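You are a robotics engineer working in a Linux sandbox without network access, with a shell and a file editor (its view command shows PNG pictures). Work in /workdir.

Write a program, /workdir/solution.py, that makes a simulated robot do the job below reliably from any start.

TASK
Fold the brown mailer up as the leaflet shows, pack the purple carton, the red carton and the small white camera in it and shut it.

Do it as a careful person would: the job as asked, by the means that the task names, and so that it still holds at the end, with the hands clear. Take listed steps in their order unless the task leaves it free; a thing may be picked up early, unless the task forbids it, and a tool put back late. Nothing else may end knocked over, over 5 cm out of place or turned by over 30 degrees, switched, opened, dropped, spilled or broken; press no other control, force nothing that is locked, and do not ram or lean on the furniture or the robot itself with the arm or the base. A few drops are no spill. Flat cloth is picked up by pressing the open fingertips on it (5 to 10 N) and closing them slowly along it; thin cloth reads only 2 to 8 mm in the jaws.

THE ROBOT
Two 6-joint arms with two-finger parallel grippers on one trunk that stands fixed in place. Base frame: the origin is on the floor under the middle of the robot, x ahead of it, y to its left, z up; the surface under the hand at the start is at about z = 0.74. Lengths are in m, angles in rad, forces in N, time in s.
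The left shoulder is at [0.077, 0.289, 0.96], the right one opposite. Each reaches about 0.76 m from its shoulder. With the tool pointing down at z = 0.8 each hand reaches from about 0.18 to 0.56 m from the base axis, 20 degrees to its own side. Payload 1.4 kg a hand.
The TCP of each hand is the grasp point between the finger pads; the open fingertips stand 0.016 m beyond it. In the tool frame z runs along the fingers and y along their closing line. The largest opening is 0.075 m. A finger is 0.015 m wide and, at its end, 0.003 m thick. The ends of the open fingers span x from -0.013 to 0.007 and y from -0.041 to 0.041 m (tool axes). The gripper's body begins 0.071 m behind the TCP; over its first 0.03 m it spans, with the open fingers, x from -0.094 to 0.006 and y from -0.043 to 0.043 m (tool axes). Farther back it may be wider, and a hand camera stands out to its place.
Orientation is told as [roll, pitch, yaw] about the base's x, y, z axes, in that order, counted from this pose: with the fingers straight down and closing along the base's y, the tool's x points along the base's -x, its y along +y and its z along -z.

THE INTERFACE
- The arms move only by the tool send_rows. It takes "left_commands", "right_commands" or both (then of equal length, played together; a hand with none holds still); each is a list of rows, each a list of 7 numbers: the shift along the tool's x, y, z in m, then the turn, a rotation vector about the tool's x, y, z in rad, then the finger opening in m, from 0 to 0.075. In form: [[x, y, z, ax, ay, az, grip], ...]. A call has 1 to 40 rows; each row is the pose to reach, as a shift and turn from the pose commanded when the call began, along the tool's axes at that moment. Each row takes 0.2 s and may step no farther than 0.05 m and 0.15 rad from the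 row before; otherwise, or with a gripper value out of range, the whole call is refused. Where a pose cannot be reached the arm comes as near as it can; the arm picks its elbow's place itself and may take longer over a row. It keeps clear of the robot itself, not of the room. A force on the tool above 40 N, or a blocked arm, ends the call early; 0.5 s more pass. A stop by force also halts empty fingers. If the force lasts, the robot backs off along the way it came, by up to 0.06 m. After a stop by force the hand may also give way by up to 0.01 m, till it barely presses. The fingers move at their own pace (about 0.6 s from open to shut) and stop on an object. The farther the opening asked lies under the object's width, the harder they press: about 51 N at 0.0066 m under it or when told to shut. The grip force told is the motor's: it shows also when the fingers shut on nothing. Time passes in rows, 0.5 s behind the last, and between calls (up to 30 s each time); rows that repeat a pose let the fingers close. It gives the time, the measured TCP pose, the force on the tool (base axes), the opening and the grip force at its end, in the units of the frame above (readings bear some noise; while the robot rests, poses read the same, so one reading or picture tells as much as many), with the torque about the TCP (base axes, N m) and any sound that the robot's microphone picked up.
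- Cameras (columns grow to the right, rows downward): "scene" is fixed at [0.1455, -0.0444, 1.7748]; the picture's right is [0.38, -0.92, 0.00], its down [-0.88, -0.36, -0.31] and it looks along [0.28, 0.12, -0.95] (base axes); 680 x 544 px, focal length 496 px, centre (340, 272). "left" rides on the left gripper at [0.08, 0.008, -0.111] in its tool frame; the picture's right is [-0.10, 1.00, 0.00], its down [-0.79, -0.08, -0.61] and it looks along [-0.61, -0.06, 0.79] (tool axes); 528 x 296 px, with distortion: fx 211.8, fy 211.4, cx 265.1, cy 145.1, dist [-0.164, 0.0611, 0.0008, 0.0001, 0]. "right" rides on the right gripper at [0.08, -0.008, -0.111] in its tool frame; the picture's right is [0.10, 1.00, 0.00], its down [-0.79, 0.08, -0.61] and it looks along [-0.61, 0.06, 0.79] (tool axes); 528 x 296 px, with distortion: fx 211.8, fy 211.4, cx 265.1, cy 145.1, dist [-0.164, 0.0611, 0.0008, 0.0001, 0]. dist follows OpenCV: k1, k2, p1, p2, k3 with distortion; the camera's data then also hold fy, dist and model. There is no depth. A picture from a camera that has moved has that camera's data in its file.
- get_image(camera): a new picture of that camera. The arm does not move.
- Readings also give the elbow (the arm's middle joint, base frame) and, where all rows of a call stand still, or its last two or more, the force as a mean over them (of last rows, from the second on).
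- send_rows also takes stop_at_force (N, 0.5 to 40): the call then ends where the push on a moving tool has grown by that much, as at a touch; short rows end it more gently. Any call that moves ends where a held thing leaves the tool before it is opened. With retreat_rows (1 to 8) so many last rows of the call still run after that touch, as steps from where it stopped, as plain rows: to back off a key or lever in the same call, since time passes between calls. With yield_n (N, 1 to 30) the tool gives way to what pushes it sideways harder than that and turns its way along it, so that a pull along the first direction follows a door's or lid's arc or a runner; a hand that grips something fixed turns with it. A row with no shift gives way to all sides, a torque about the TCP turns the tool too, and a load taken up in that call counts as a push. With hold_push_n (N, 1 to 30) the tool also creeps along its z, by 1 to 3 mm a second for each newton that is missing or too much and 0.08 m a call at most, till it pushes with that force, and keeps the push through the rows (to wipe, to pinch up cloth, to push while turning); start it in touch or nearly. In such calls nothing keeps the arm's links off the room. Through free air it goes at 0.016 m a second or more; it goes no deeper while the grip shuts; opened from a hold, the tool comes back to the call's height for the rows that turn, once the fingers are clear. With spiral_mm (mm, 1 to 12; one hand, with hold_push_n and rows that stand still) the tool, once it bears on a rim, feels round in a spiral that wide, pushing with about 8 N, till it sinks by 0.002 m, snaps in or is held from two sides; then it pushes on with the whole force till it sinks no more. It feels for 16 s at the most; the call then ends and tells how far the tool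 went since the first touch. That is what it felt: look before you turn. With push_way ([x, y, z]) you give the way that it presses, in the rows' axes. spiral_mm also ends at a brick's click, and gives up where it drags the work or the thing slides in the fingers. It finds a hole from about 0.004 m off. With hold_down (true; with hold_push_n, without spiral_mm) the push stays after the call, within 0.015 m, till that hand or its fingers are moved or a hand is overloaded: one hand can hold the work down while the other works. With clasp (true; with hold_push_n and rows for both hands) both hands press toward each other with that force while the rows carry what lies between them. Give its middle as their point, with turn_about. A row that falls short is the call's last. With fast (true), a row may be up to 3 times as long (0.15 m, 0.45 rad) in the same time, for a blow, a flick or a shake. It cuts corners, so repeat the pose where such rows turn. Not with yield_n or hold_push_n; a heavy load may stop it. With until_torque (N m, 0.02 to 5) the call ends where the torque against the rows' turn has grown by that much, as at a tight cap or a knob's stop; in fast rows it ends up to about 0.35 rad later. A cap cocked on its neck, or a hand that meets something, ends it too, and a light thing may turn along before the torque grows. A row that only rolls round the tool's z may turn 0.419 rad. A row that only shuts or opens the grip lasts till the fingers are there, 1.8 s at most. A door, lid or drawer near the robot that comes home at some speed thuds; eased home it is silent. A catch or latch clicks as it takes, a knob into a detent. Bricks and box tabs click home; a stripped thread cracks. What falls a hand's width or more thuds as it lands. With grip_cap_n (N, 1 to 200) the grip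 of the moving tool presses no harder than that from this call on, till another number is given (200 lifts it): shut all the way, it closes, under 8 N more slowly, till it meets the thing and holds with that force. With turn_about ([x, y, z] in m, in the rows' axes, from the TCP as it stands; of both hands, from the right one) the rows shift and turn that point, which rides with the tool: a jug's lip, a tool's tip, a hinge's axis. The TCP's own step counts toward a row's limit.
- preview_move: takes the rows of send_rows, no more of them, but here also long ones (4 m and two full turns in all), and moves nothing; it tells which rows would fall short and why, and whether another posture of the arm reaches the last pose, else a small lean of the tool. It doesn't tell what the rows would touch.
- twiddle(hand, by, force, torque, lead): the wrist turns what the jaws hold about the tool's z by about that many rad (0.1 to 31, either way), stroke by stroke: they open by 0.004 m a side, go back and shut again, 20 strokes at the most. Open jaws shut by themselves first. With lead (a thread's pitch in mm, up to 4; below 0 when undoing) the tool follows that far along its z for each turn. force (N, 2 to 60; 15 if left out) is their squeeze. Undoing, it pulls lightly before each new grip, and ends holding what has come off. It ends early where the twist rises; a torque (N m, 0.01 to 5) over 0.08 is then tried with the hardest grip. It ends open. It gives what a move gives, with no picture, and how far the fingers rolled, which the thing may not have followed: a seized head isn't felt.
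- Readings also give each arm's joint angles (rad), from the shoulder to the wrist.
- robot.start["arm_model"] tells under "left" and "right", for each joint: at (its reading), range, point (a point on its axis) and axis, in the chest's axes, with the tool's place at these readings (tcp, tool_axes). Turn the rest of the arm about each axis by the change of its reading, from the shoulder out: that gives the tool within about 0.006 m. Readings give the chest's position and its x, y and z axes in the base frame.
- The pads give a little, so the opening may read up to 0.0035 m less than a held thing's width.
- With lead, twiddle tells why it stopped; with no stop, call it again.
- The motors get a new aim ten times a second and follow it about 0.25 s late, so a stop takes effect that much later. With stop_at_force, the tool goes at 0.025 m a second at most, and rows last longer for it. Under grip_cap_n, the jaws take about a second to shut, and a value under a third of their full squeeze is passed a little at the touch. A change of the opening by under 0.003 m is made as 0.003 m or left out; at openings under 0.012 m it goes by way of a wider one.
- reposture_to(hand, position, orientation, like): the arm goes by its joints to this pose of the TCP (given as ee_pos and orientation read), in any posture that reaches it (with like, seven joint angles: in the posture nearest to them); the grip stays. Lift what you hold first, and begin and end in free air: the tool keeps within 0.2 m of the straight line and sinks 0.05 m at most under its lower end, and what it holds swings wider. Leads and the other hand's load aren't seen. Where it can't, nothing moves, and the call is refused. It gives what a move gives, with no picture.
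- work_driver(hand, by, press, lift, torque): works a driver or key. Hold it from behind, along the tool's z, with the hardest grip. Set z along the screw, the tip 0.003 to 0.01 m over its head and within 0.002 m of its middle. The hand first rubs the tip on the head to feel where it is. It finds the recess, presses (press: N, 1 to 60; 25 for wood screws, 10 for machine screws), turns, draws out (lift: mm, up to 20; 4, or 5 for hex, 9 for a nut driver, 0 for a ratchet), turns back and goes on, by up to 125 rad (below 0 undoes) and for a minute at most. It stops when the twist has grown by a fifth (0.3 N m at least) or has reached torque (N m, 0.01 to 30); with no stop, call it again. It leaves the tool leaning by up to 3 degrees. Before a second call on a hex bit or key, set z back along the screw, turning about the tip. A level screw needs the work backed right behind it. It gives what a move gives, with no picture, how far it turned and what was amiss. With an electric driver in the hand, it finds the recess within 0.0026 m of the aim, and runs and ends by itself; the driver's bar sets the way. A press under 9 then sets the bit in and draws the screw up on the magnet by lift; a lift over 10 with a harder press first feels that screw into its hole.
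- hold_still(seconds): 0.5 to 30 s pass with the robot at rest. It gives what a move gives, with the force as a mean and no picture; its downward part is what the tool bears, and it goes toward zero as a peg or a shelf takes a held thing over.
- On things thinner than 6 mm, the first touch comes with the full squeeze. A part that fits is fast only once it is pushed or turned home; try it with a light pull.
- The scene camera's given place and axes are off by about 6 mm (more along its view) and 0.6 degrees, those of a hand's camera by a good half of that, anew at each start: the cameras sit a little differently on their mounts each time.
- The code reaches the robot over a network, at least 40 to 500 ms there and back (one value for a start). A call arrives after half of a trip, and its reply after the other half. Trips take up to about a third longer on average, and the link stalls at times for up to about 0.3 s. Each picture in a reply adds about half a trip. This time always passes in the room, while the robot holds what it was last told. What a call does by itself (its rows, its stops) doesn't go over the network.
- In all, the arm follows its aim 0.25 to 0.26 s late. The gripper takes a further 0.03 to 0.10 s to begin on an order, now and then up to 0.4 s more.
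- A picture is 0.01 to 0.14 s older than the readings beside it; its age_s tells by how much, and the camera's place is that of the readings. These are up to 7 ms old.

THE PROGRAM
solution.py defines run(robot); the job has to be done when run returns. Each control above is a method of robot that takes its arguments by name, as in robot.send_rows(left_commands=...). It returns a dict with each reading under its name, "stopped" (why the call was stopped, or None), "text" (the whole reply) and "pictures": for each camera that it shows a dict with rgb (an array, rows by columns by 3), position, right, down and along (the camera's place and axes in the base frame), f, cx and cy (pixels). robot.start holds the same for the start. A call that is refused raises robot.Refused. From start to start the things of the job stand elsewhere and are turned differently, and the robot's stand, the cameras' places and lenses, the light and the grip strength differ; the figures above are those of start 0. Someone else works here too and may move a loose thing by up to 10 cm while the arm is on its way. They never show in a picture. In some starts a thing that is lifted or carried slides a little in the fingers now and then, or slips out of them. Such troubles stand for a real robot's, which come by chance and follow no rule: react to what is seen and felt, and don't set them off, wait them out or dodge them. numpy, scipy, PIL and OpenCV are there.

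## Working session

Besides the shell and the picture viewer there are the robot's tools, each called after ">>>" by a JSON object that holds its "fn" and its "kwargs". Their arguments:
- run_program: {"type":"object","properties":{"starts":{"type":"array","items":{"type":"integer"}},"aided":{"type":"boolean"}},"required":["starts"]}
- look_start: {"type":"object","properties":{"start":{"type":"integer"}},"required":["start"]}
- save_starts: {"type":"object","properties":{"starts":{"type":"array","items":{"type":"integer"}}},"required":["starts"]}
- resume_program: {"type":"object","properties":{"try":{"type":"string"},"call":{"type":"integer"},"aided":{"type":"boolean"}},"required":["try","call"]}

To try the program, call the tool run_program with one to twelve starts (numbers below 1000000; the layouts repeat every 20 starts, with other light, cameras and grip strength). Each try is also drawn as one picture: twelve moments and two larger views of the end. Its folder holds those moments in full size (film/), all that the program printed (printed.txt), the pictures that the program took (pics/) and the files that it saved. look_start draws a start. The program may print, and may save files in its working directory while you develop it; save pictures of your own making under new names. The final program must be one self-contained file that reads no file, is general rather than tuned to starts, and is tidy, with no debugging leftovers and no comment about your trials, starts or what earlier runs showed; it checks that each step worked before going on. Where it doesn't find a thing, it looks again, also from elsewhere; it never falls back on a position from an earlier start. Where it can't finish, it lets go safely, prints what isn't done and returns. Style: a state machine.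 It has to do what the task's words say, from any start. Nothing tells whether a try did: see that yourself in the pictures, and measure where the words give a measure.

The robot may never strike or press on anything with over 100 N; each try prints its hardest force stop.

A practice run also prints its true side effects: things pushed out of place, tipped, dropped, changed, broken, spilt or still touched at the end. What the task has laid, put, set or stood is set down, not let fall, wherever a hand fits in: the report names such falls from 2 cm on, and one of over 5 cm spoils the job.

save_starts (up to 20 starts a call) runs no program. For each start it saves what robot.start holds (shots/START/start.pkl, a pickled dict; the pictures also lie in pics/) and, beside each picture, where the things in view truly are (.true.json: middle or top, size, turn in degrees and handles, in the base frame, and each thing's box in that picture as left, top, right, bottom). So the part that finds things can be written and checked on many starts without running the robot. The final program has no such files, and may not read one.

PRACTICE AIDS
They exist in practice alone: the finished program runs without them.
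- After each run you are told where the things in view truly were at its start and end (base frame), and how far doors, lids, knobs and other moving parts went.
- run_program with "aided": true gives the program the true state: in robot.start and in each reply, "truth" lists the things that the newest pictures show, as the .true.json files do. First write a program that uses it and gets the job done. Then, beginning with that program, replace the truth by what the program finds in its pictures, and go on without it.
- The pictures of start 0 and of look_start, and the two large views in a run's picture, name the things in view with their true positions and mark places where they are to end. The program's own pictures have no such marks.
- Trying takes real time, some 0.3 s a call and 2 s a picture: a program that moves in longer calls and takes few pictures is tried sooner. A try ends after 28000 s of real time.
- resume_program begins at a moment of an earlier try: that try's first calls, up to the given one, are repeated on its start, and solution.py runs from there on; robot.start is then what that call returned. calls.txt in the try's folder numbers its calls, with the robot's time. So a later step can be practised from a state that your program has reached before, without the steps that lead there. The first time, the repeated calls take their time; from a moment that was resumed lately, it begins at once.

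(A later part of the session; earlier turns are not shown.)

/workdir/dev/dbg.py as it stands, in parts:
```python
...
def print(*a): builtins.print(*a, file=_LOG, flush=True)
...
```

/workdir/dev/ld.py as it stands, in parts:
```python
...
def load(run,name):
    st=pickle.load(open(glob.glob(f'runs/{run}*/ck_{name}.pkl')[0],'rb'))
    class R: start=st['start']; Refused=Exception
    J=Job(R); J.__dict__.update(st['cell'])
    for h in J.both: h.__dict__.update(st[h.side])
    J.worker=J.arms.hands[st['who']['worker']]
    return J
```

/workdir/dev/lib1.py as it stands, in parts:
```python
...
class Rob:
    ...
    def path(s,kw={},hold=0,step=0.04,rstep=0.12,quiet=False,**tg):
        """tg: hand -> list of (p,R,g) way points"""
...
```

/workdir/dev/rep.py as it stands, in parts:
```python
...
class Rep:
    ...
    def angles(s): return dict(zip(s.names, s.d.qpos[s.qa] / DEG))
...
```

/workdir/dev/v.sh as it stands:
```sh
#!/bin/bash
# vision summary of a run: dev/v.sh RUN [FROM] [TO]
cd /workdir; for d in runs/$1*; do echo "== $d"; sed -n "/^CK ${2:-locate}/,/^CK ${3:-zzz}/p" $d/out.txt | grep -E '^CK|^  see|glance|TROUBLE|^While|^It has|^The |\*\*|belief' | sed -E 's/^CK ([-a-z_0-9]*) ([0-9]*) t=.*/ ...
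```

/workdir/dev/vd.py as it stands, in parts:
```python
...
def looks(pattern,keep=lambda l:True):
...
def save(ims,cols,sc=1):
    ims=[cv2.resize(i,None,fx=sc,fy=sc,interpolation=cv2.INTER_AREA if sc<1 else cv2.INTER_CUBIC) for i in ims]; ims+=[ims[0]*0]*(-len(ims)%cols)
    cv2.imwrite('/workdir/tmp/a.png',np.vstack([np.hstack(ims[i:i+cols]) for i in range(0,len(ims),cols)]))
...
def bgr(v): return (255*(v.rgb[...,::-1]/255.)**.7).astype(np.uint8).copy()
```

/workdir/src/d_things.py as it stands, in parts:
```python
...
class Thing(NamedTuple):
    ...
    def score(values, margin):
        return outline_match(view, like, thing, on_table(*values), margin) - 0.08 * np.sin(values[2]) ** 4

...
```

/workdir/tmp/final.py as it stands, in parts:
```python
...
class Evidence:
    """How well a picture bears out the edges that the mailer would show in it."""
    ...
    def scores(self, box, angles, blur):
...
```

```bash
cd /workdir && cat src/a_base.py src/b_arms.py src/c_model.py
```

```text
import re
from collections import Counter
from itertools import product
from typing import NamedTuple, Sequence

import cv2
import numpy as np
from scipy.ndimage import map_coordinates
from scipy.optimize import least_squares
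from scipy.spatial.transform import Rotation

DEG = np.pi / 180
MM = 0.001
TABLE = 0.74
SIDES = {"left": 1, "right": -1}
AHEAD, OUT, UP = np.eye(3)
DOWN = np.diag([-1.0, 1.0, -1.0])       # tool axes with the fingers straight down
JOINTS = [0, 1, 3, 4, 5, 6]             # the readings list a dummy joint at index 2


class Trouble(Exception):
    """A step did not work out."""


# ---------------------------------------------------------------- geometry

def rot(vector):
    return cv2.Rodrigues(np.asarray(vector, float))[0]


def rotvec(matrix):
    return Rotation.from_matrix(matrix).as_rotvec()


def rot_z(angle):
    return rot([0, 0, angle])


def unit(vector):
    vector = np.asarray(vector, float)
    return vector / np.linalg.norm(vector)


def pose(position=(0, 0, 0), axes=np.eye(3)):
    matrix = np.eye(4)
    matrix[:3, :3], matrix[:3, 3] = axes, position
    return matrix


def nudge(six):
    """The pose made of a shift and a rotation vector."""
    return pose(six[:3], rot(six[3:]))


def gap(a, b):
    """Shift and turn from pose a to pose b, in a's axes."""
    return np.r_[a[:3, :3].T @ (b[:3, 3] - a[:3, 3]), rotvec(a[:3, :3].T @ b[:3, :3])]


def inverse(a):
    return pose(-a[:3, :3].T @ a[:3, 3], a[:3, :3].T)


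def carry(a, points):
    return np.asarray(points, float) @ a[:3, :3].T + a[:3, 3]


def read_pose(reply, side):
    axes = Rotation.from_euler("xyz", reply[side + "_orientation"]).as_matrix() @ DOWN
    return pose(reply[side + "_ee_pos"], axes)


class Chain:
    """Kinematics of one arm."""

    def __init__(self, model, chest):
        self.at = np.array(model["at"])[JOINTS]
        self.range = np.array(model["range"])[JOINTS]
        self.points = np.array(model["point"])[JOINTS] + chest
        self.axes = np.array([unit(model["axis"][j]) for j in JOINTS])
        u, _, v = np.linalg.svd(np.array(model["tool_axes"]).T)
        self.tool = pose(np.array(model["tcp"]) + chest, u @ v)

    def links(self, q):
        frame, frames = np.eye(4), []
        for point, axis, angle in zip(self.points, self.axes, q - self.at):
            turn = rot(axis * angle)
            frame = frame @ pose(point - turn @ point, turn)
            frames.append(frame)
        return np.array(frames)

    def forward(self, q):
        return self.links(q)[-1] @ self.tool

    def jacobian(self, q):
        frames = self.links(q)
        tool = frames[-1] @ self.tool
        axes = np.einsum("nij,nj->ni", frames[:, :3, :3], self.axes)
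        points = np.einsum("nij,nj->ni", frames[:, :3, :3], self.points) + frames[:, :3, 3]
        return tool, np.vstack([np.cross(axes, tool[:3, 3] - points).T, axes.T])

    def solve(self, target, q):
        """Joint angles for a tool pose, found from q on; None if there are none."""
        q = np.array(q, float)
        for _ in range(60):
            tool, jac = self.jacobian(q)
            error = np.r_[target[:3, 3] - tool[:3, 3], tool[:3, :3] @ gap(tool, target)[3:]]
            if np.linalg.norm(error) < 1e-4:
                return q
            step = np.linalg.solve(jac.T @ jac + 1e-5 * np.eye(6), jac.T @ error)
            q += step * min(1, 0.4 / np.abs(step).max())
        return None

    def margin(self, q):
        return np.minimum(q - self.range[:, 0], self.range[:, 1] - q).min()


# ---------------------------------------------------------------- arms

FRICTION = np.array([0.005, 0.014, 0.010, 0.008, 0.008, 0.009])     # a motor trails its command by this
PLAY = np.array([0.0026, 0.0005, 0.0007, 0.0019, 0.0024, 0.0017])   # and the joint its motor by this
STIFFNESS = np.array([80, 80, 80, 10, 10, 10]) / 1.1                # of the joints, in N m per rad
CAMERA_ARM = np.array([*product((72, 102), (-20, 20), (-136, -106)), *product((0, 25, 50), (-12, 12), (-140, -125))]) * MM


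def off_shelf(tool):
    """How far a hand's camera is from the shelf that the arms stand on."""
    x, _, z = carry(tool, CAMERA_ARM).T
    return np.hypot(np.maximum(x - 0.17, 0), np.maximum(z - 0.855, 0)).min()


class Step(NamedTuple):
    """One row of a move."""

    command: np.ndarray
    aim: np.ndarray
    heading: np.ndarray
    grip: float
    push: np.ndarray
    leg: int            # the way point that it leads to


class Hand:
    """One arm, with what is known of the errors in its readings and of its friction."""

    def __init__(self, side, start):
        self.side, self.sign = side, SIDES[side]
        self.chain = Chain(start["arm_model"][side], np.array([0, 0, 0.96]))
        self.offset = np.zeros(6)       # true joint angles less their readings
        self.mount = np.zeros(6)        # error of the camera's given place
        self.heading = np.zeros(6)      # the way each joint last moved
        self.trim = np.zeros(6)         # what is added to the command of joints that have stuck short
        self.grip = 0.075
        self.push = np.zeros(6)         # the force and torque that the tool is told to exert
        self.read(start)
        self.command, self.aim = self.told, self.joints

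    def read(self, reply):
        self.told = read_pose(reply, self.side)
        self.joints = np.array(reply[self.side + "_joint angles"])[JOINTS]
        self.force = np.array(reply[self.side + "_ft_force"])
        self.width = reply[self.side + "_grip_width"]

    def restart(self):
        """The command is now where the hand stands."""
        self.command, self.aim, self.heading, self.push = self.told, self.joints, np.zeros(6), np.zeros(6)

    def bend(self, joints, heading):
        """What play, and the hand's weight on the wrist, add to the motors' angles."""
        frames = self.chain.links(joints)
        weight_at = 0.55 * carry(frames[4], self.chain.points[5]) + 0.45 * carry(frames[5] @ self.chain.tool, [-0.03, 0, -0.1])
        lever = weight_at - carry(frames[3], self.chain.points[3])
        torque = np.cross(lever, [0, 0, -15.0]) @ frames[3, :3, :3] @ self.chain.axes[3]
        return np.array([0, 0, 0, 0.011 * torque, 0, 0]) - PLAY * heading

    def true(self, joints, heading):
        return self.chain.forward(joints + self.bend(joints, heading) + self.offset)

    @property
    def pose(self):
        return self.true(self.joints, self.heading)

    @property
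    def goal(self):
        return self.true(self.aim, self.heading)

    def reaches(self, target):
        q = self.chain.solve(target, self.aim)
        return q is not None and self.chain.margin(q - self.offset) > 0.08 and q[2] > 0.48      # the elbow is not yet straight

    def plan(self, targets):
        """Joint aims and commands for way points; a command leads its aim by the friction and the push."""
        heading, steps = self.heading, []
        before = self.aim + self.bend(self.aim, heading) + self.offset
        for target, opening, push, leg in targets:
            q = self.chain.solve(target, before)
            if q is None or self.chain.margin(q - self.offset) < 0.04:
                raise Trouble(f"the {self.side} hand cannot reach {target[:3, 3].round(3)}")
            heading = np.clip(heading + (q - before) / 0.002, -1, 1)
            aim, before = q - self.offset - self.bend(q, heading), q
            give = self.chain.jacobian(q)[1].T @ push / STIFFNESS
            for share in np.linspace(1, 0, 21):
                command = self.chain.forward(aim + FRICTION * heading + self.trim + share * give)
                if off_shelf(command) > 0.003:
                    break
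            steps.append(Step(command, aim, heading, opening, push, leg))
        return steps


class Arms:
    """Moves the hands along true poses in the base frame."""

    def __init__(self, robot):
        self.robot = robot
        self.hands = {side: Hand(side, robot.start) for side in SIDES}
        self.reply = robot.start
        self.clicks = 0

    def take(self, reply):
        self.reply = reply
        self.clicks += str(reply.get("heard")).count("click")
        for hand in self.hands.values():
            hand.read(reply)
        return reply

    def anchor(self, hand, command=None):
        """Make the commanded pose a known one: the one given, or else where the hand stands."""
        if command is None:
            hand.restart()
        else:
            hand.command = command
        angles = Rotation.from_matrix(hand.command[:3, :3] @ DOWN).as_euler("xyz")
        try:
            self.take(self.robot.reposture_to(hand=hand.side, position=hand.command[:3, 3].tolist(), orientation=angles.tolist(),
                                              like=np.insert(hand.joints, 2, 0).tolist()))
        except self.robot.Refused:
            hand.restart()

    @staticmethod
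    def rows(paths, speed):
        """For each hand, the true pose, opening, push and way point number of every row."""
        last = {hand: (hand.goal, hand.grip, hand.push) for hand in paths}
        rows = {hand: [] for hand in paths}
        for leg in range(max(len(path) for path in paths.values())):
            ends = {hand: path[min(leg, len(path) - 1)] for hand, path in paths.items()}
            spans = {hand: gap(last[hand][0], ends[hand][0]) for hand in paths}
            count = max(max(np.linalg.norm(span[:3]) / (0.2 * speed), np.linalg.norm(span[3:]) / min(0.13, 1.5 * speed))
                        for span in spans.values())
            count = max(count, *(np.linalg.norm(ends[hand][2] - last[hand][2]) / 4 for hand in paths))
            count = max(1, int(np.ceil(count - 0.02)))
            for hand, span in spans.items():
                (start, opening, push), end = last[hand], ends[hand]
                rows[hand] += [(start @ nudge(span * f), opening + f * (end[1] - opening), push + f * (end[2] - push), leg)
                               for f in np.arange(1, count + 1) / count]
            last = ends
        return rows

    def move(self, paths, speed=0.2, rest=0, carrying=False, **options):
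        """paths: hand -> list of (pose, opening, push). A move that is stopped is taken up again, unless that recurs."""
        bumps = 0
        for _ in range(5):
            pressing = {hand: [(hand.goal, hand.grip, hand.push)] for hand in self.hands.values() if hand.push.any()}
            plans = self.within_limits({hand: hand.plan(rows) for hand, rows in self.rows(paths, speed).items()})
            stopped, leg = self.play({hand: plan + plan[-1:] * rest for hand, plan in plans.items()}, options)
            if not stopped:
                return
            if "left the tool" not in stopped:      # card that gives way in the jaws is taken for a loss
                bumps += 1
            elif carrying:
                raise Trouble("a thing has slipped out of the fingers")
            if bumps > 1:
                break
            paths = {**pressing, **{hand: path[min(leg, len(path) - 1):] for hand, path in paths.items()}}
        raise Trouble(f"a move was {stopped}")

    def play(self, plans, options):
        """Send the rows. Returns why they were stopped, if they were, and on the way to which way point."""
        for first in range(0, len(next(iter(plans.values()))), 40):
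            parts = {hand: plan[first:first + 40] for hand, plan in plans.items()}
            commands = {hand.side + "_commands": [[*gap(hand.command, step.command).tolist(), float(np.clip(step.grip, 0, 0.075))]
                                                  for step in part] for hand, part in parts.items()}
            reply = self.take(self.robot.send_rows(**commands, **options))
            short = next((f"cut short at {reply[key]}" for key in reply if "out of reach" in key), None)
            stopped = reply["stopped"] or short
            row = re.search(r"row (\d+)", stopped or "")
            for hand, part in parts.items():
                done = [Step(hand.command, hand.aim, hand.heading, hand.grip, hand.push, part[0].leg), *part]
                index = min(int(row[1]), len(part)) if row else len(part)
                hand.command, hand.aim, hand.heading, hand.grip, hand.push, _ = done[index - (stopped is short is not None)]
            if reply["stopped"]:
                for hand in self.hands.values():
                    self.anchor(hand)
            elif short:
                for hand in plans:
                    self.anchor(hand, hand.command)
            if stopped:
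                return stopped, done[index].leg
        return None, None

    def settle(self, hand, target):
        """Bring a hand in free air to a pose, opening and push more closely than the joints' friction lets one move."""
        self.move({hand: [target]}, 0.06)
        for _ in range(3):
            if np.linalg.norm(gap(hand.pose, target[0])[:3]) < 0.002:
                break
            short = hand.aim - hand.joints
            hand.aim, hand.trim = hand.joints, np.where(short * hand.heading > 0, hand.trim + short, 0)
            self.move({hand: [target]}, 0.06)
        hand.trim = np.zeros(6)

    def look(self, camera):
        return View(self.robot.get_image(camera=camera)["pictures"][camera], self.hands.get(camera))

    @staticmethod
    def within_limits(plans):
        """Split the rows that step farther than a row may."""
        result = {hand: [] for hand in plans}
        before = {hand: hand.command for hand in plans}
        for steps in zip(*plans.values()):
            spans = [gap(before[hand], step.command) for hand, step in zip(plans, steps)]
            count = 1 + int(max(max(np.linalg.norm(s[:3]) / 0.049, np.linalg.norm(s[3:]) / 0.148) for s in spans))
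            for hand, step, span in zip(plans, steps, spans):
                result[hand] += [step._replace(command=before[hand] @ nudge(span * (i + 1) / count)) for i in range(count)]
                before[hand] = step.command
        return result


# ---------------------------------------------------------------- the mailer

CARD = 2.6      # thickness; the mailer's measures are in mm


def corner(centre, radius, first, last):
    return [(centre[0] + radius * np.cos(a), centre[1] + radius * np.sin(a)) for a in np.radians(np.linspace(first, last, 5))]


def cut_panels():
    """The flat blank: u runs towards the lid, v to the left.

    Each panel has its parent, a point and the axis of its crease, and an outline that starts with the crease.
    """
    panels = {
        "base": (None, (0, 0), (0, 0), [(-61.5, -103.5), (61.5, -103.5), (61.5, 103.5), (-61.5, 103.5)]),
        "front": ("base", (-61.5, 0), (0, 1),
                  [(-61.5, -99.7), (-61.5, 99.7), (-132, 99.7), *corner((-132, 0), 10, 90, -90), (-132, -99.7)]),
        "back": ("base", (61.5, 0), (0, -1), [(61.5, 99.7), (61.5, -99.7), (132.5, -99.7), (132.5, 99.7)]),
        "lid": ("back", (132.5, 0), (0, -1), [(132.5, 92), (132.5, -92), (252, -92), (252, 92)]),
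        "tuck": ("lid", (252, 0), (0, -1),
                 [(252, 88), (252, -88), *corner((297, -68), 20, -90, 0), *corner((297, 68), 20, 0, 90)]),
    }
    for side, sign in SIDES.items():
        for name, parent, crease, outline in [
            ("front ear", "front", 99.7, [(-130.5, 99.7), (-64.5, 99.7), (-64.5, 156), (-116, 156), (-130.5, 130)]),
            ("back ear", "back", 99.7, [(64.5, 99.7), (130.5, 99.7), (130.5, 130), (116, 156), (64.5, 156)]),
            ("outer", "base", 103.5, [(-61.5, 103.5), (61.5, 103.5), (61.5, 174.5), (-61.5, 174.5)]),
            ("top", side + " outer", 174.5, [(-58, 174.5), (58, 174.5), (58, 181.5), (-58, 181.5)]),
            ("inner", side + " top", 181.5, [(-58, 181.5), (58, 181.5), (56, 250), (-56, 250)]),
            ("wing", "lid", 92, [(134, 92), (245, 92), (225, 153), (187, 153), (168, 143), (152, 128), (140, 111)]),
        ]:
            outline = [(u, sign * v) for u, v in outline]
            if sign < 0:
                outline = outline[1::-1] + outline[:1:-1]
            panels[f"{side} {name}"] = (parent, (0, sign * crease), (sign, 0), outline)
    return {name: (parent, np.array([*point, CARD / 2]) * MM, np.array([*axis, 0.0]), np.array(outline) * MM)
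            for name, (parent, point, axis, outline) in panels.items()}


PANELS = cut_panels()


def panel_frames(base, angles):
    """For each panel, the pose that takes it from its place in the flat blank to the base frame."""
    frames = {"base": base}
    for name, (parent, point, axis, _) in PANELS.items():
        if parent:
            turn = rot(axis * angles.get(name, 0.0) * DEG)
            frames[name] = frames[parent] @ pose(point - turn @ point, turn)
    return frames


def on_table(x, y, yaw):
    return pose([x, y, TABLE], rot_z(yaw))
```

```bash
cd /workdir && cat src/d_fit.py src/e_cell.py; cat dev/vd.py dev/lk.py dev/go.py dev/e39.py
```

```text
# ---------------------------------------------------------------- seeing the folded mailer

def panel_edges():
    """Points along each panel's outline in the flat blank: the panel's number, the point and the outward direction."""
    numbers, points, outward = [], [], []
    for number, (*_, outline) in enumerate(PANELS.values()):
        for a, b in zip(outline, np.roll(outline, -1, axis=0)):
            count = round(np.linalg.norm(b - a) / 0.005)
            for share in (np.arange(count) + 0.5) / max(count, 1):
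                numbers.append(number)
                points.append([*(a + share * (b - a)), CARD / 2 * MM])
                outward.append(unit([b[1] - a[1], a[0] - b[0], 0]))
    return np.array(numbers), np.array(points), np.array(outward)


def panel_chart():
    """For each panel, the square millimetres of the flat blank that it covers."""
    chart = np.zeros((len(PANELS), 640, 640), np.uint8)
    for layer, (*_, outline) in zip(chart, PANELS.values()):
        cv2.fillPoly(layer, [np.round(outline[:, ::-1] / MM + 300).astype(np.int32)], 1)
    return chart > 0


EDGE_PANEL, EDGE_POINT, EDGE_OUT = panel_edges()
CHART = panel_chart()
LOOSE = ("front", "back", "lid", "left wing", "right wing")     # once folded, these shift a little on their own


def first_hits(frames, origin, points):
    """The panel that the ray to each point meets first, or -1, and how far along the way to the point that is."""
    start = np.einsum("pi,pij->pj", origin - frames[:, :3, 3], frames[:, :3, :3])[:, None]
    rays = (points - origin) @ frames[:, :3, :3]
    share = (CARD / 2 * MM - start[..., 2]) / (rays[..., 2] + 1e-12)
    cells = np.clip((start[..., :2] + share[..., None] * rays[..., :2]) / MM + 300.5, 0, 639).astype(int)
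    share = np.where(CHART[np.arange(len(frames))[:, None], cells[..., 0], cells[..., 1]] & (share > 0), share, np.inf)
    return np.where(np.isfinite(share.min(axis=0)), share.argmin(axis=0), -1), share.min(axis=0)


class Evidence:
    """How well a picture bears out the edges that the mailer would show in it."""

    def __init__(self, view):
        self.view = view
        self.images = {blur: cv2.GaussianBlur(np.dstack([view.warmth, view.light]), (0, 0), blur) for blur in (0.7, 2.5)}

    def edges(self, box, angles):
        """Pixels, normals and lengths of the edges in view, which of them stand against the room, and by how much their inner side is darker."""
        view, frames = self.view, panel_frames(box, angles)
        frames = np.array([frames[name] for name in PANELS])
        origin, turns = view.place[:3, 3], frames[EDGE_PANEL, :3, :3]
        points = np.einsum("nij,nj->ni", turns, EDGE_POINT) + frames[EDGE_PANEL, :3, 3]
        seen = view.shows(view.project(points))
        own, points, outward, turns = EDGE_PANEL[seen], points[seen], np.einsum("nij,nj->ni", turns[seen], EDGE_OUT[seen]), turns[seen]
        facing = frames[:, :3, 2] * np.sign(((origin - frames[:, :3, 3]) * frames[:, :3, 2]).sum(axis=1))[:, None]
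        facing = np.vstack([facing, UP])
        distance = np.linalg.norm(points - origin, axis=1)[:, None]
        across = np.cross(np.cross(outward, turns[:, :, 2]), points - origin) / distance
        length = np.linalg.norm(across, axis=1)[:, None] + 1e-9
        across *= np.sign((across * outward).sum(axis=1))[:, None] / length
        aside = across * distance * 0.009
        (inner, outer), (_, beyond) = (np.split(part, 2) for part in first_hits(frames, origin, np.vstack([points - aside, points + aside])))
        joined = np.abs(beyond - 1) < 0.035
        alike = (facing[own] * facing[outer]).sum(axis=1) > 0.93
        shown = (inner == own) & np.where(joined, ~alike, beyond > 1)
        rim = facing[own] * np.sign((facing[own] * across).sum(axis=1))[:, None]
        points = points + CARD / 2 * MM * np.where(joined[:, None], facing[own] + facing[outer], rim)
        pixels = view.project(points[shown])
        normals = view.project((points + aside)[shown]) - pixels
        weights = (length / distance)[:, 0] * np.where(joined, 0.5, 1) * 0.25
        darker = facing[outer, 2].clip(0) - facing[own, 2].clip(0)
        return pixels, normals / np.linalg.norm(normals, axis=1)[:, None], weights[shown], (outer < 0)[shown], darker[shown]

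    def scores(self, box, angles, blur):
        pixels, normals, weights, free, darker = self.edges(box, angles)
        if not len(pixels):
            return pixels, weights, weights
        lines = np.float32(pixels + np.array([-1, 1])[:, None, None] * normals * (1 + blur))
        inside, outside = cv2.remap(self.images[blur], lines[..., 0], lines[..., 1], cv2.INTER_LINEAR)
        warmth, light = (inside - outside).T
        shaded = np.abs(darker) > 0.25
        colour = np.tanh(warmth / 0.09)
        shade = np.tanh(np.where(shaded, -np.sign(darker) * light, np.abs(light)) / 0.35)
        return pixels, weights, np.where(free, np.where(shaded, 0.5 * colour + 0.7 * shade, colour), shade) - 0.2

    def score(self, box, angles, blur):
        _, weights, scores = self.scores(box, angles, blur)
        return weights @ scores


def climb(score, values, steps, blur):
    """Change one value at a time by its step for as long as that raises the score."""
    values, best = np.array(values, float), score(values, blur)
    for _ in range(12):
        start = best
        for change in np.diag(steps):
            for way in (change, -change):
                before = best
                while (trial := score(values + way, blur)) > best:
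                    values, best = values + way, trial
                if best > before:
                    break
        if best == start:
            break
    return values


def fit_mailer(pictures, box, angles, sought, reach):
    """The mailer's pose, within reach mm of the one expected, and its angles, and the share of its edges that the pictures bear out."""
    loose = list(dict.fromkeys([*sought, *(name for name in LOOSE if name in angles)]))
    expected = np.array([0, 0, 0, *(angles.get(name, 0) for name in loose)])

    def shape(values):
        return box @ nudge([values[0] * MM, values[1] * MM, 0, 0, 0, values[2] * DEG]), {**angles, **dict(zip(loose, values[3:]))}

    def score(values, blur):
        return sum(picture.score(*shape(values), blur) for picture in pictures) - 0.02 * np.abs(values - expected).sum()

    def best(options, blur, count=1):
        return sorted(options, key=lambda values: -score(values, blur))[:count]

    def refine(values):
        for size, blur in ((2, 2.5), (1, 0.7), (0.4, 0.7)):
            for name in sought:
                at = np.arange(len(values)) == 3 + loose.index(name)
                tried = np.arange(0, 121, 4) if blur > 1 else values[at] + np.arange(-12, 13, 1.5)
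                values, = best((np.where(at, angle, values) for angle in tried), blur)
            values = climb(score, values, size * np.array([1, 1, 0.5] + [1.5] * len(loose)), blur)
        return values

    shifts = np.arange(-reach, reach + 1, 6)
    turns = np.arange(-(reach // 20), reach // 20 + 1) * 5
    starts = best((np.r_[place, expected[3:]] for place in product(shifts, shifts, turns)), 2.5, 1 + reach // 30)
    values = max(map(refine, starts), key=lambda values: score(values, 0.7))
    weights, scores = np.hstack([picture.scores(*shape(values), 0.7)[1:] for picture in pictures])
    return *shape(values), weights @ scores / max(weights.sum(), 60)


# ---------------------------------------------------------------- the work place

def tool_axes(sign, ahead, inward, yaw, pitch=0):
    """Fingers turned by yaw about the vertical, tilted to point ahead and inward, then pitched on; mirrored if sign is -1."""
    return rot([0, -pitch * DEG, 0]) @ rot(np.array([-sign * inward, -ahead, 0]) * DEG) @ rot_z(sign * yaw * DEG) @ DOWN


class Way(NamedTuple):
    """A way point, told for the left side in mm, degrees and N."""

    tip: Sequence                   # the middle between the fingertips, or the end of one finger's pad
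    angles: Sequence                # ahead, inward, yaw and, if given, pitch
    opening: float = 0
    finger: int = 0                 # 1 or -1: which finger the tip is
    push: Sequence = (0, 0, 0)
    grip: float = None              # the opening asked for, where the jaws are to squeeze
    twist: Sequence = (0, 0, 0)     # torque about the tip, in N mm

    def up(self, height):
        return self._replace(tip=np.add(self.tip, (0, 0, height)))

    def back(self, length):
        return self._replace(tip=self.tip - tool_axes(1, *self.angles)[:, 2] * length)

    def within(self, frame, sign):
        """Tool pose, opening and wrench in the base frame."""
        axes = tool_axes(sign, *self.angles)
        lever = axes @ [0, sign * self.finger * self.opening / 2, 16] * MM
        point, force, twist = np.array([self.tip, self.push, self.twist], float) * [1, sign, 1]
        wrench = np.array([force, np.cross(lever, force) + sign * twist * MM]) @ frame[:3, :3].T
        return frame @ pose(point * MM - lever, axes), (self.opening if self.grip is None else self.grip) * MM, wrench.ravel()


class Pin(NamedTuple):
    """How a hand holds the mailer."""

    hand: Hand
    way: Way
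    frame: np.ndarray


ROOM = on_table(0, 0, 0)
LOOK = Way((-55, 150, 135), (4, 12, 0), 75)
FROM_SIDE, FROM_ABOVE, FROM_FRONT = Way((-15, 150, 125), (0, 25, -80), 75), Way((0, 170, 135), (10, 15, 0), 75), Way((-70, 10, 190), (36, 0, 0))
OVERVIEWS = [Way((330, 130, 200), (0, 0, 0), 75), Way((400, 150, 200), (15, 5, 0), 75), Way((300, 220, 200), (0, 10, -30), 75)]
SURVEY = [Way(tip, angles, 75) for tip, angles in [
    ((-20, 130, 150), (0, 0, 0)), ((40, 130, 65), (0, 20, -70)), ((40, 120, 75), (0, 42, -70)),
    ((0, 130, 70), (11, 4, 40)), ((-40, 110, 90), (13, 15, -20))]] + [LOOK]


class Cell:
    """The robot, the mailer and what is known of them."""

    def __init__(self, robot):
        self.arms = Arms(robot)
        self.left, self.right = self.arms.hands["left"], self.arms.hands["right"]
        self.both = (self.left, self.right)
        self.worker = self.left     # the hand that works while the other holds the mailer
        self.pinned = None
        self.box = None             # the pose of the mailer's bottom
        self.lane = None            # y of the middle of the free strip of table that it lies on
        self.angles = {}            # of its creases, in degrees

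    def other(self, hand):
        return self.right if hand is self.left else self.left

    def sight(self):
        """Each hand's sighting of the flat blank, if it has one: its view, the camera's place over the blank and how sure that is."""
        sightings = []
        for hand in self.both:
            view = self.arms.look(hand.side)
            place, spread, count = fit_to_blank(view, self.box) if self.box is not None else (None, None, 0)
            if count < 150:
                anew = fit_to_blank(view, search_blank(view)[0])
                place, spread, count = anew if anew[2] > 1.1 * count else (place, spread, count)
            if count > 90:
                sightings.append((view, place, spread))
        return sightings

    def see(self, hand, *panels, also=()):
        """Bring the mailer's pose and the angles of these panels up to date. Returns how far, in mm, it had moved."""
        before, pictures = self.box, []
        for number, way in enumerate([LOOK, *also, FROM_ABOVE, FROM_SIDE]):
            self.go({hand: [way]})
            pictures.append(Evidence(self.arms.look(hand.side)))
            box, angles, quality = fit_mailer(pictures, self.box, self.angles, panels, 12)
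            if quality < 0.19 or apart(box, self.box) > 20:
                box, angles, quality = max((box, angles, quality), fit_mailer(pictures, self.box, self.angles, panels, 108), key=lambda fit: fit[2])
            if quality > 0.15:
                if number >= len(also):
                    break
                self.box = box
        else:
            raise Trouble("the mailer cannot be made out")
        moved = apart(before, box)
        self.box, self.angles = before @ nudge(gap(before, box) * np.clip(moved / 6, 0.5, 1)), angles
        if number:
            self.go({hand: [LOOK]})
        return moved

    def go(self, ways, speed=0.2, frame=None, **options):
        """Move hands along way points, each told for the hand's own side; by default they lie in the mailer's frame."""
        frame = self.box if frame is None else frame
        frames = frame if isinstance(frame, dict) else dict.fromkeys(ways, frame)
        paths = {hand: [Way(*point).within(frames[hand], hand.sign) for point in points] for hand, points in ways.items()}
        self.arms.move(paths, speed, **options)

    def settle(self, hand, way, frame=None):
        self.arms.settle(hand, way.within(self.box if frame is None else frame, hand.sign))

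    def pinch(self, hand, way, force, frame=None):
        """Shut the jaws at a way point with this force, and wait till they stand still."""
        for _ in range(4):
            before = hand.width
            self.go({hand: [way]}, 0.06, frame, grip_cap_n=force, rest=1)
            if hand.width < 0.004 or before - hand.width < 0.001:
                break

    def reaches(self, hand, way, frame=None):
        return hand.reaches(way.within(self.box if frame is None else frame, hand.sign)[0])

    def back_off(self, hand, opening=None):
        """Draw a hand out of wherever it is, backwards if it can. Unless an opening is given, the jaws let go first."""
        self.arms.anchor(hand)
        here = hand.pose
        opening = min(hand.width + 0.016, 0.075) if opening is None else opening
        rise = max(TABLE + 0.125 - here[2, 3], 0.02)
        for upward in (0, 1, 4):
            way = unit(upward * UP - here[:3, 2])
            clear = pose(way * rise / max(way[2], 0.5)) @ here
            if hand.reaches(clear):
                break
        self.arms.move({hand: [(target, opening, np.zeros(6)) for target in (here, here, clear)]}, 0.1)
# vision data: recorded looks with their truth
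import sys,glob,pickle,json,numpy as np,cv2,time
g={}
for f in sorted(glob.glob('/workdir/src/[a-y]_*.py')): exec(compile(open(f).read(),f,'exec'),g)
globals().update(g); np.set_printoptions(precision=1,suppress=True,linewidth=200)
def short(k): return k.replace(' lid wing',' wing').replace(' wall','').replace(' flap','')
class Look: pass
def looks(pattern,keep=lambda l:True):
    for d in sorted(glob.glob('/workdir/runs/'+pattern+'*')):
        try: model,L=pickle.load(open(d+'/looks.pkl','rb'))
        except Exception: continue
        P=[p for p in sorted(glob.glob(d+'/pics/*.png'),key=lambda p:int(p.split('/')[-1].split('_')[0])) if '/000_' not in p]
        for i,(l,p) in enumerate(zip(L,P)):
            if l.get('tbox') is None or not keep(l): continue
            o=Look(); o.l=l; o.name=d.split('/')[-1].replace('_start','_')+':%d'%i; o.hands={}
            for side,st in l['hands'].items():
                h=Hand.__new__(Hand); h.__dict__.update(st); h.chain=Chain(model[side],np.array([0,0,.96])); o.hands[side]=h
            pic=json.load(open(p[:-3]+'json')); pic['rgb']=cv2.imread(p)[...,::-1].copy()
            o.hand=o.hands[l['cam']]; o.view=View(pic,o.hand); T=l['truth']
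            o.to=l['box0']@inverse(l['tbox']); m=T['brown mailer']
            o.box=o.to@on_table(*m['centre'][:2],(m['yaw']+90)*DEG)
            o.angles={short(k):t['now'] for k,t in T.items() if 'now' in t}
            o.things={t.name:o.to@on_table(*T[t.name]['centre'][:2],((T[t.name]['yaw']+180)%180-90)*DEG) for t in THINGS if t.name in T}
            yield o
def save(ims,cols,sc=1):
    ims=[cv2.resize(i,None,fx=sc,fy=sc,interpolation=cv2.INTER_AREA if sc<1 else cv2.INTER_CUBIC) for i in ims]; ims+=[ims[0]*0]*(-len(ims)%cols)
    cv2.imwrite('/workdir/tmp/a.png',np.vstack([np.hstack(ims[i:i+cols]) for i in range(0,len(ims),cols)]))
def grey(a,lo,hi): return cv2.cvtColor((np.clip((a-lo)/(hi-lo),0,1)*255).astype(np.uint8),cv2.COLOR_GRAY2BGR)
def bgr(v): return (255*(v.rgb[...,::-1]/255.)**.7).astype(np.uint8).copy()
import sys,glob,pickle,cv2,numpy as np
# usage: lk.py scale cols RUN:i,j,k ...  (indices of looks)
sc,cols=float(sys.argv[1]),int(sys.argv[2]); out=[]
for a in sys.argv[3:]:
    r,ix=a.split(':'); d=glob.glob('/workdir/runs/%s*'%r)[0] if '_' not in r else '/workdir/runs/'+r
    P=[p for p in sorted(glob.glob(d+'/pics/*.png'),key=lambda p:int(p.split('/')[-1].split('_')[0])) if '/000_' not in p]
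    for i in ix.split(','):
        im=cv2.imread(P[int(i)]) if i[0]!='f' else cv2.imread(sorted(glob.glob(d+'/film/*.png'))[int(i[1:])])
        im=(255*(im/255.)**.8).astype(np.uint8); im=cv2.resize(im,(int(528*sc),int(296*sc)),interpolation=cv2.INTER_AREA if sc<1 else cv2.INTER_CUBIC)
        cv2.putText(im,r[-2:]+':'+i,(4,12),0,.4,(0,255,255),1); out.append(im)
out+=[out[0]*0]*(-len(out)%cols)
cv2.imwrite('/workdir/tmp/a.png',np.vstack([np.hstack(out[i:i+cols]) for i in range(0,len(out),cols)]))
def run(robot):
    c = Dev(robot); state = c.locate
    if c.at:
        state = getattr(c, c.state)
        for h in c.both:
            if not h.push.any(): c.arms.anchor(h, h.command)
    if FROM:
        c.box = c.robot.base(); c.lane = c.box[1, 3]; c.first, c.second = c.both; c.angles = {n: a for n, a in c.robot.angles().items() if a}; c.go({h: [LOOK] for h in c.both}); state = getattr(c, FROM)
    try: c.run(state); builtins.print('END', c.state)
    except StopIteration: pass
    except Exception: import traceback; print('TROUBLE', traceback.format_exc()); builtins.print('BUG', traceback.format_exc()[-250:])
STOP='front_ear'
```

```bash
cd /workdir && cat dev/dbg.py | head -120; dev/v.sh 096_start34 | head -60
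```

```text
# ---------------------------------------------------------------- development only
import builtins, pickle, sys
np.set_printoptions(precision=4, suppress=True, linewidth=200)
_LOG = open('out.txt', 'w')
def print(*a): builtins.print(*a, file=_LOG, flush=True)
RESUME = None; STOP = None; FROM = None; VIEWS = ((200, 35),); SETUP = dict(box=(.402, .002, 0)); QUIET = False; TRACE = True; LAYOUT = None; HOOK = None
class Counted:
    def __init__(s, robot): s._r = robot; s.n = 0; s.start = robot.start; s.Refused = robot.Refused
    def __getattr__(s, k):
        f = getattr(s._r, k)
        def call(**a):
            s.n += 1; r = f(**a)
            if r.get('stopped') or any('out of reach' in k for k in r): print('   ** STOP', s.n, str(r.get('stopped') or [r[k] for k in r if 'out of reach' in k])[:110])
            if r.get('heard'): print('   heard', r['heard'])
            return r
        return call
def I(v): return '[' + ' '.join('%.0f' % x for x in v) + ']'
def short(n): return n.replace('brown mailer ', '').replace('left ', 'l').replace('right ', 'r').replace('front ear', 'FE').replace('back ear', 'BE').replace('wall top', 'T').replace(' wall', '').replace('lid wing', 'W').replace(' ', '')
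_fit = fit_mailer
def fit_mailer(pictures, box, angles, sought, reach):
    r = _fit(pictures, box, angles, sought, reach)
    if not reach: print('  see flap', I([r[1][n] for n in sought]), 'q%.2f' % r[2])
    return r
class Dev(Job):
    looks = []; state = ''
    def __init__(s, robot):
        s.rep = type(robot).__name__ == 'Rep'; s.tr = {}; s.tbox = None; s.at = None; s.old = {}; s.tag = ('sight', ()); s.moves = []
        if not s.rep: robot = Counted(robot)
        if RESUME and not s.rep: robot.start = dict(robot.start, **RESUME['start']); robot.n = RESUME['n']
        super().__init__(robot); s.robot = robot
        if not s.rep: s.arms.look = lambda cam: s.shoot(s.arms.hands[cam], *s.tag)
        if RESUME and not s.rep:
            H = s.arms.hands; s.at = RESUME['name']; s.__dict__.update(RESUME['cell']); w = RESUME['who']
            for h in s.both: h.__dict__.update(RESUME[h.side])
            s.worker, s.first, s.second = (H.get(w[k]) for k in ('worker', 'first', 'second')); s.waiting = THINGS[3 - w['waiting']:]; s.arms.clicks = w['clicks']
            s.pinned = w['pinned'] and Pin(H[w['pinned'][0]], Way(*w['pinned'][1]), w['pinned'][2]); s.held = w['held'] and Way(*w['held']); s.failed = w['failed'] and getattr(s, w['failed'])
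    def ck(s, name):
        plain = lambda v: isinstance(v, (np.ndarray, dict, float, int, str, type(None)))
        who = dict({k: getattr(s, k) and getattr(s, k).side for k in ('worker', 'first', 'second')}, waiting=len(s.waiting), clicks=s.arms.clicks, held=s.held and tuple(s.held),
                   failed=s.failed and s.failed.__name__, pinned=s.pinned and (s.pinned.hand.side, tuple(s.pinned.way), s.pinned.frame))
        st = dict(name=name, n=s.robot.n, who=who, start={k: v for k, v in {**s.robot.start, **s.arms.reply}.items() if k not in ('pictures', 'text')}, cell={k: v for k, v in s.__dict__.items() if plain(v) and k not in ('at', 'rep')})
        for h in s.both: st[h.side] = {k: v for k, v in h.__dict__.items() if plain(v)}
        pickle.dump(st, open(f'ck_{name}.pkl', 'wb')); print('CK', name, s.robot.n, 't=%.0f' % s.arms.reply['t'])
    def truebox(s): m = s.tr['brown mailer']; return on_table(*m['centre'][:2], (m['yaw'] + 90) * DEG)
    def seen(s): return s.box0 @ inverse(s.tbox) @ s.truebox()
    def news(s):
        if s.rep: return s.robot.report()
        for t in s.arms.reply.get('truth') or []: s.tr[t['name'].replace('brown mailer ', '')] = t
        now = {short(k): '%.0f' % t['now'] for k, t in s.tr.items() if 'now' in t}; m = s.tr.get('brown mailer'); out = []
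            if abs(float(v) - float(s.old.get(k, 0))) >= 2: out.append(f'{k}={v}'); s.old[k] = v
        for k, t in s.tr.items():
            if (k == 'brown mailer' or k in [x.name for x in THINGS]) and 'yaw' in t:
                p = np.r_[np.array(t['centre']) * 1000, t['yaw'], t.get('tilt') or 0]; d = p - s.old.setdefault('@' + k, p)
                if np.abs(d).max() >= 3:
                    s.old['@' + k] = p; out.append(('box' if t is m else k.split()[-2][:3] + k.split()[-1][:3] if ' ' in k else k) + '+' + I(d))
        return ' '.join(out)
    def tab(s, h):
        T = s.tr
        if s.rep or h.side + ' wall top' not in T: return ''
        t, i, o = (T[h.side + ' ' + n]['now'] for n in ('wall top', 'inner wall', 'outer wall')); return 'T%.1f v%.1f' % (t, 103.5 + 71 * np.cos(o * DEG) + 7 * np.cos((o + t) * DEG) + 71.5 * np.cos((o + t + i) * DEG))
    def go(s, ways, speed=0.2, frame=None, **opts):
        f = sys._getframe(1)
        while f.f_code.co_name in ('work', 'go', 'press', 'hold'): f = f.f_back
        try: return Job.go(s, ways, speed, frame, **opts)
        finally:
            who = f.f_code.co_name; news = s.news(); h = next(iter(ways)); w = Way(*ways[h][-1]); fr = frame[h] if isinstance(frame, dict) else s.box if frame is None else frame
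            if who not in ('see', 'find', 'locate', 'survey') or news:
                err = carry(inverse(fr) @ h.pose, [0, h.sign * w.finger * h.width / 2, .016]) / MM * [1, h.sign, 1] - w.tip
                print('   ', who, getattr(s.robot, 'n', 0), h.side[0] + I(w.tip), 'e' + I(err), 'w%.1f F%.0f' % (h.width / MM, h.force[2]), s.tab(h) if who == 'lock_side' else '', news)
    def shoot(s, hand, tag, names=()):
        r = s.robot.get_image(camera=hand.side); T = {t['name'].replace('brown mailer ', ''): t for t in r.get('truth') or []}; s.tr.update(T)
        plain = lambda h: {k: (v.copy() if isinstance(v, np.ndarray) else v) for k, v in h.__dict__.items() if k != 'chain'}
        s.looks.append(dict(n=s.robot.n, cam=hand.side, tag=tag, state=s.state, names=names, hands={h.side: plain(h) for h in s.both}, truth=dict(s.tr), seen=list(T), box=s.box, angles=dict(s.angles), box0=getattr(s, 'box0', None), tbox=s.tbox))
        pickle.dump((s.robot.start['arm_model'], s.looks), open('looks.pkl', 'wb'))
        return View(r['pictures'][hand.side], hand)
    def tangle(s, n):
        if s.rep: return 90 if s.state == 'clamp' else s.robot.angles()[n]
        for k, t in s.tr.items():
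            if k.replace(' lid wing', ' wing').replace(' wall', '').replace(' flap', '').replace(' strip', '') == n: return t['now']
        return 0
    def see(s, hand, *names, also=()):
        if s.rep:
            s.go({hand: [LOOK, *also, LOOK]}); B = s.robot.base(); s.box = on_table(B[0, 3], B[1, 3], rotvec(B[:3, :3])[2])
            for n in names: s.angles[n] = s.tangle(n)
            return 0
        s.tag = ('see', names); n = len(s.looks)
        try: moved = Job.see(s, hand, *names, also=also)
        finally: s.tag = ('sight', ())
        more = '+%d' % (len(s.looks) - n - 1 - len(also)) * (len(s.looks) - n > 1 + len(also))
        if s.tbox is not None: print('  see' + more, ' '.join('%s:%.0f/%.0f' % (short(n), s.angles[n], s.tangle(n)) for n in names), 'm%.0f' % moved, I(gap(s.seen(), s.box)[[0, 1, 5]] * [1000, 1000, 57.3]), '#', s.news())
        else: print('  see' + more, ' '.join('%s:%.0f' % (short(n), s.angles[n]) for n in names), 'm%.0f' % moved)
        return moved
    def glance(s, hand, thing, near=None):
        if s.rep: b = s.robot.d.body(thing.name); return on_table(*b.xpos[:2], rotvec(b.xmat.reshape(3, 3))[2]), 1
        s.tag = ('find', (thing.name,)); p, q = Job.glance(s, hand, thing, near); s.tag = ('sight', ()); t = s.tr.get(thing.name); e = ''
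        if t and p is not None and s.tbox is not None: e = 'e' + I(gap(s.box0 @ inverse(s.tbox) @ on_table(*t['centre'][:2], ((t['yaw'] + 180) % 180 - 90) * DEG), p)[[0, 1, 5]] * [1000, 1000, 57.3])
        print('  glance', thing.name[:3], 'q%d' % (100 * q), p is not None and I(s.on_mailer(hand, p)), e); return p, q
    def step(s, state):
        name = s.state = state.__name__; tag = f'{name}_{s.worker.side[0]}{len(s.waiting) if name in ("pick", "place", "count_in") or name == "recover" and len(s.waiting) < 3 else ""}{"-%d" % s.attempt if s.attempt else ""}'
        if s.rep:
            print('--', tag, s.robot.report())
            if name == 'locate': s.box = s.bench = s.robot.base(); s.lane = s.box[1, 3]; return s.hold_flat
            if name == 'make_room': return s.back_ear
        else: s.ck(tag)
        if STOP and tag.startswith(STOP): raise StopIteration
        if name == 'hold_flat' and 'brown mailer' in s.tr and not s.rep: s.tbox = s.truebox(); s.box0 = s.box; print('  belief', I(gap(s.tbox, s.box)[[0, 1, 5]] * [1000, 1000, 57.3]), 'bench', I([*s.bench[:2, 3] / MM, rotvec(s.bench[:3, :3])[2] / DEG]))
        if HOOK: state = HOOK(s, tag, state) or state
        return Job.step(s, state)
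== runs/096_start34
locate_l@0 square_l@8 square_l-1@18 square_l-2@30 survey_l@33 hold_flat_l@51  belief [17 0 -1] bench [406 -14 -8] m2 [1 -0 -0] crease_side_r@56 m1 [1 -1 -0] front_wall_r@71 front:78/78 m2 [0 -1 0] front_ear_r@99 rFE:-14/92 m2 [-1 -1 0] front_ear_r-1@110 rFE:38/92 m1 [-1 -1 0] front_ear_r-2@119 rFE:48/92 m1 [-1 -2 0] front_ear_r-3@128 rFE:46/92 m0 [-1 -2 0] front_ear_r-4@138 rFE:36/92 m1 [-1 -1 0] front_ear_r-5@150 rFE:95/92 m0 [-1 -1 0] make_room_r@159  pur q96 [113 200] e[-1 -1 1]  pur q90 [115 200] e[0 -1 1] make_room_r-1@168  pur q96 [117 219] e[1 -1 -1]  red q93 [261 200] e[3 -1 -0] back_ear_r@172 rBE:70/98 m1 [-1 -1 0] back_ear_r-1@190 rBE:70/100 m1 [-0 -0 0] back_ear_r-2@203 rBE:70/99 m0 [-0 -0 0] back_ear_r-3@216 rBE:71/101 m0 [-0 -0 0] back_ear_r-4@229 rBE:71/101 m1 [-0 -0 0] back_ear_r-5@242 rBE:71/101 m1 [0 -0 0] back_ear_r-6@255 rBE:71/100 m1 [0 0 0] back_ear_r-7@268 rBE:71/102 m0 [0 0 0] It has not been possible to fold a back ear in. Not done: fold the mailer up, pack the purple carton, pack the red carton, pack th
```

```bash
cd /workdir && cat > tmp/t34.py <<'E'
import sys; sys.path.insert(0,'dev')
from vd import *
L=[o for o in looks('096_start34') if o.l['tag'][0]=='see' and o.l['tag'][1]]
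ims=[]
for o in L:
    if o.l['state'] in('front_ear','back_ear') and len(ims)<4 and o.name.split(':')[1] in sys.argv[1:]:
        E=Evidence(o.view); n=o.l['tag'][1][0]
        sc=[E.score(o.box,{**o.angles,n:a},0.7) for a in range(0,121,8)]
        print(o.name,n,o.angles[n],np.array(sc))
        im=bgr(o.view); im=cv2.resize(im,None,fx=2,fy=2,interpolation=cv2.INTER_CUBIC)
        px,w,s=E.scores(o.box,o.angles,0.7)
        for p,q in zip(px,s): cv2.circle(im,(int(p[0]*2+.5),int(p[1]*2+.5)),2,(0,255,0) if q>0.1 else (0,0,255),-1)
        ims.append(im)
print([ (o.name,o.l['state']) for o in L])
if ims: save(ims,1,1)
E
python3 tmp/t34.py
```

```text
[]
```

```bash
cd /workdir && ls runs/096_start34 | head -8; ls runs/096_start34/pics | head -8; python3 - <<'E'
import pickle
m,L=pickle.load(open('/workdir/runs/096_start34/looks.pkl','rb'))
print(len(L)); print([(i,l['state'],l['tag'],l['tbox'] is None) for i,l in enumerate(L)][18:34])
E
```

```text
calls.txt
ck_back_ear_r-1.pkl
ck_back_ear_r-2.pkl
ck_back_ear_r-3.pkl
ck_back_ear_r-4.pkl
ck_back_ear_r-5.pkl
ck_back_ear_r-6.pkl
ck_back_ear_r-7.pkl
000_left.json
000_left.png
000_right.json
000_right.png
000_scene.json
000_scene.png
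004_left.json
004_left.png
44
[(18, 'survey', 'sight', True), (19, 'survey', 'sight', True), (20, 'survey', 'sight', True), (21, 'survey', 'sight', True), (22, 'hold_flat', 'see', False), (23, 'crease_side', 'see', False), (24, 'front_wall', 'see', False), (25, 'front_wall', 'see', False), (26, 'front_ear', 'see', False), (27, 'front_ear', 'see', False), (28, 'front_ear', 'see', False), (29, 'front_ear', 'see', False), (30, 'front_ear', 'see', False), (31, 'front_ear', 'see', False), (32, 'make_room', 'find', False), (33, 'make_room', 'find', False)]
```

```bash
cd /workdir && sed -i "s/o.l\['tag'\]\[0\]=='see' and o.l\['tag'\]\[1\]/o.l['tag']=='see' and o.l['names']/; s/n=o.l\['tag'\]\[1\]\[0\]/n=o.l['names'][0]/" tmp/t34.py && python3 tmp/t34.py 26 36
```

```text
096_34:26 right front ear 92.1 [44.9 48.  49.8 51.6 52.9 52.8 52.4 50.5 49.8 49.5 51.1 55.8 52.1 51.4 51.5 52.1]
096_34:36 right back ear 98.2 [29.1 27.5 29.5 30.2 32.4 33.4 32.4 33.8 35.1 39.2 36.1 33.1 33.8 37.1 35.2 34.4]
[('096_34:24', 'front_wall'), ('096_34:25', 'front_wall'), ('096_34:26', 'front_ear'), ('096_34:27', 'front_ear'), ('096_34:28', 'front_ear'), ('096_34:29', 'front_ear'), ('096_34:30', 'front_ear'), ('096_34:31', 'front_ear'), ('096_34:36', 'back_ear'), ('096_34:37', 'back_ear'), ('096_34:38', 'back_ear'), ('096_34:39', 'back_ear'), ('096_34:40', 'back_ear'), ('096_34:41', 'back_ear'), ('096_34:42', 'back_ear'), ('096_34:43', 'back_ear')]
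```

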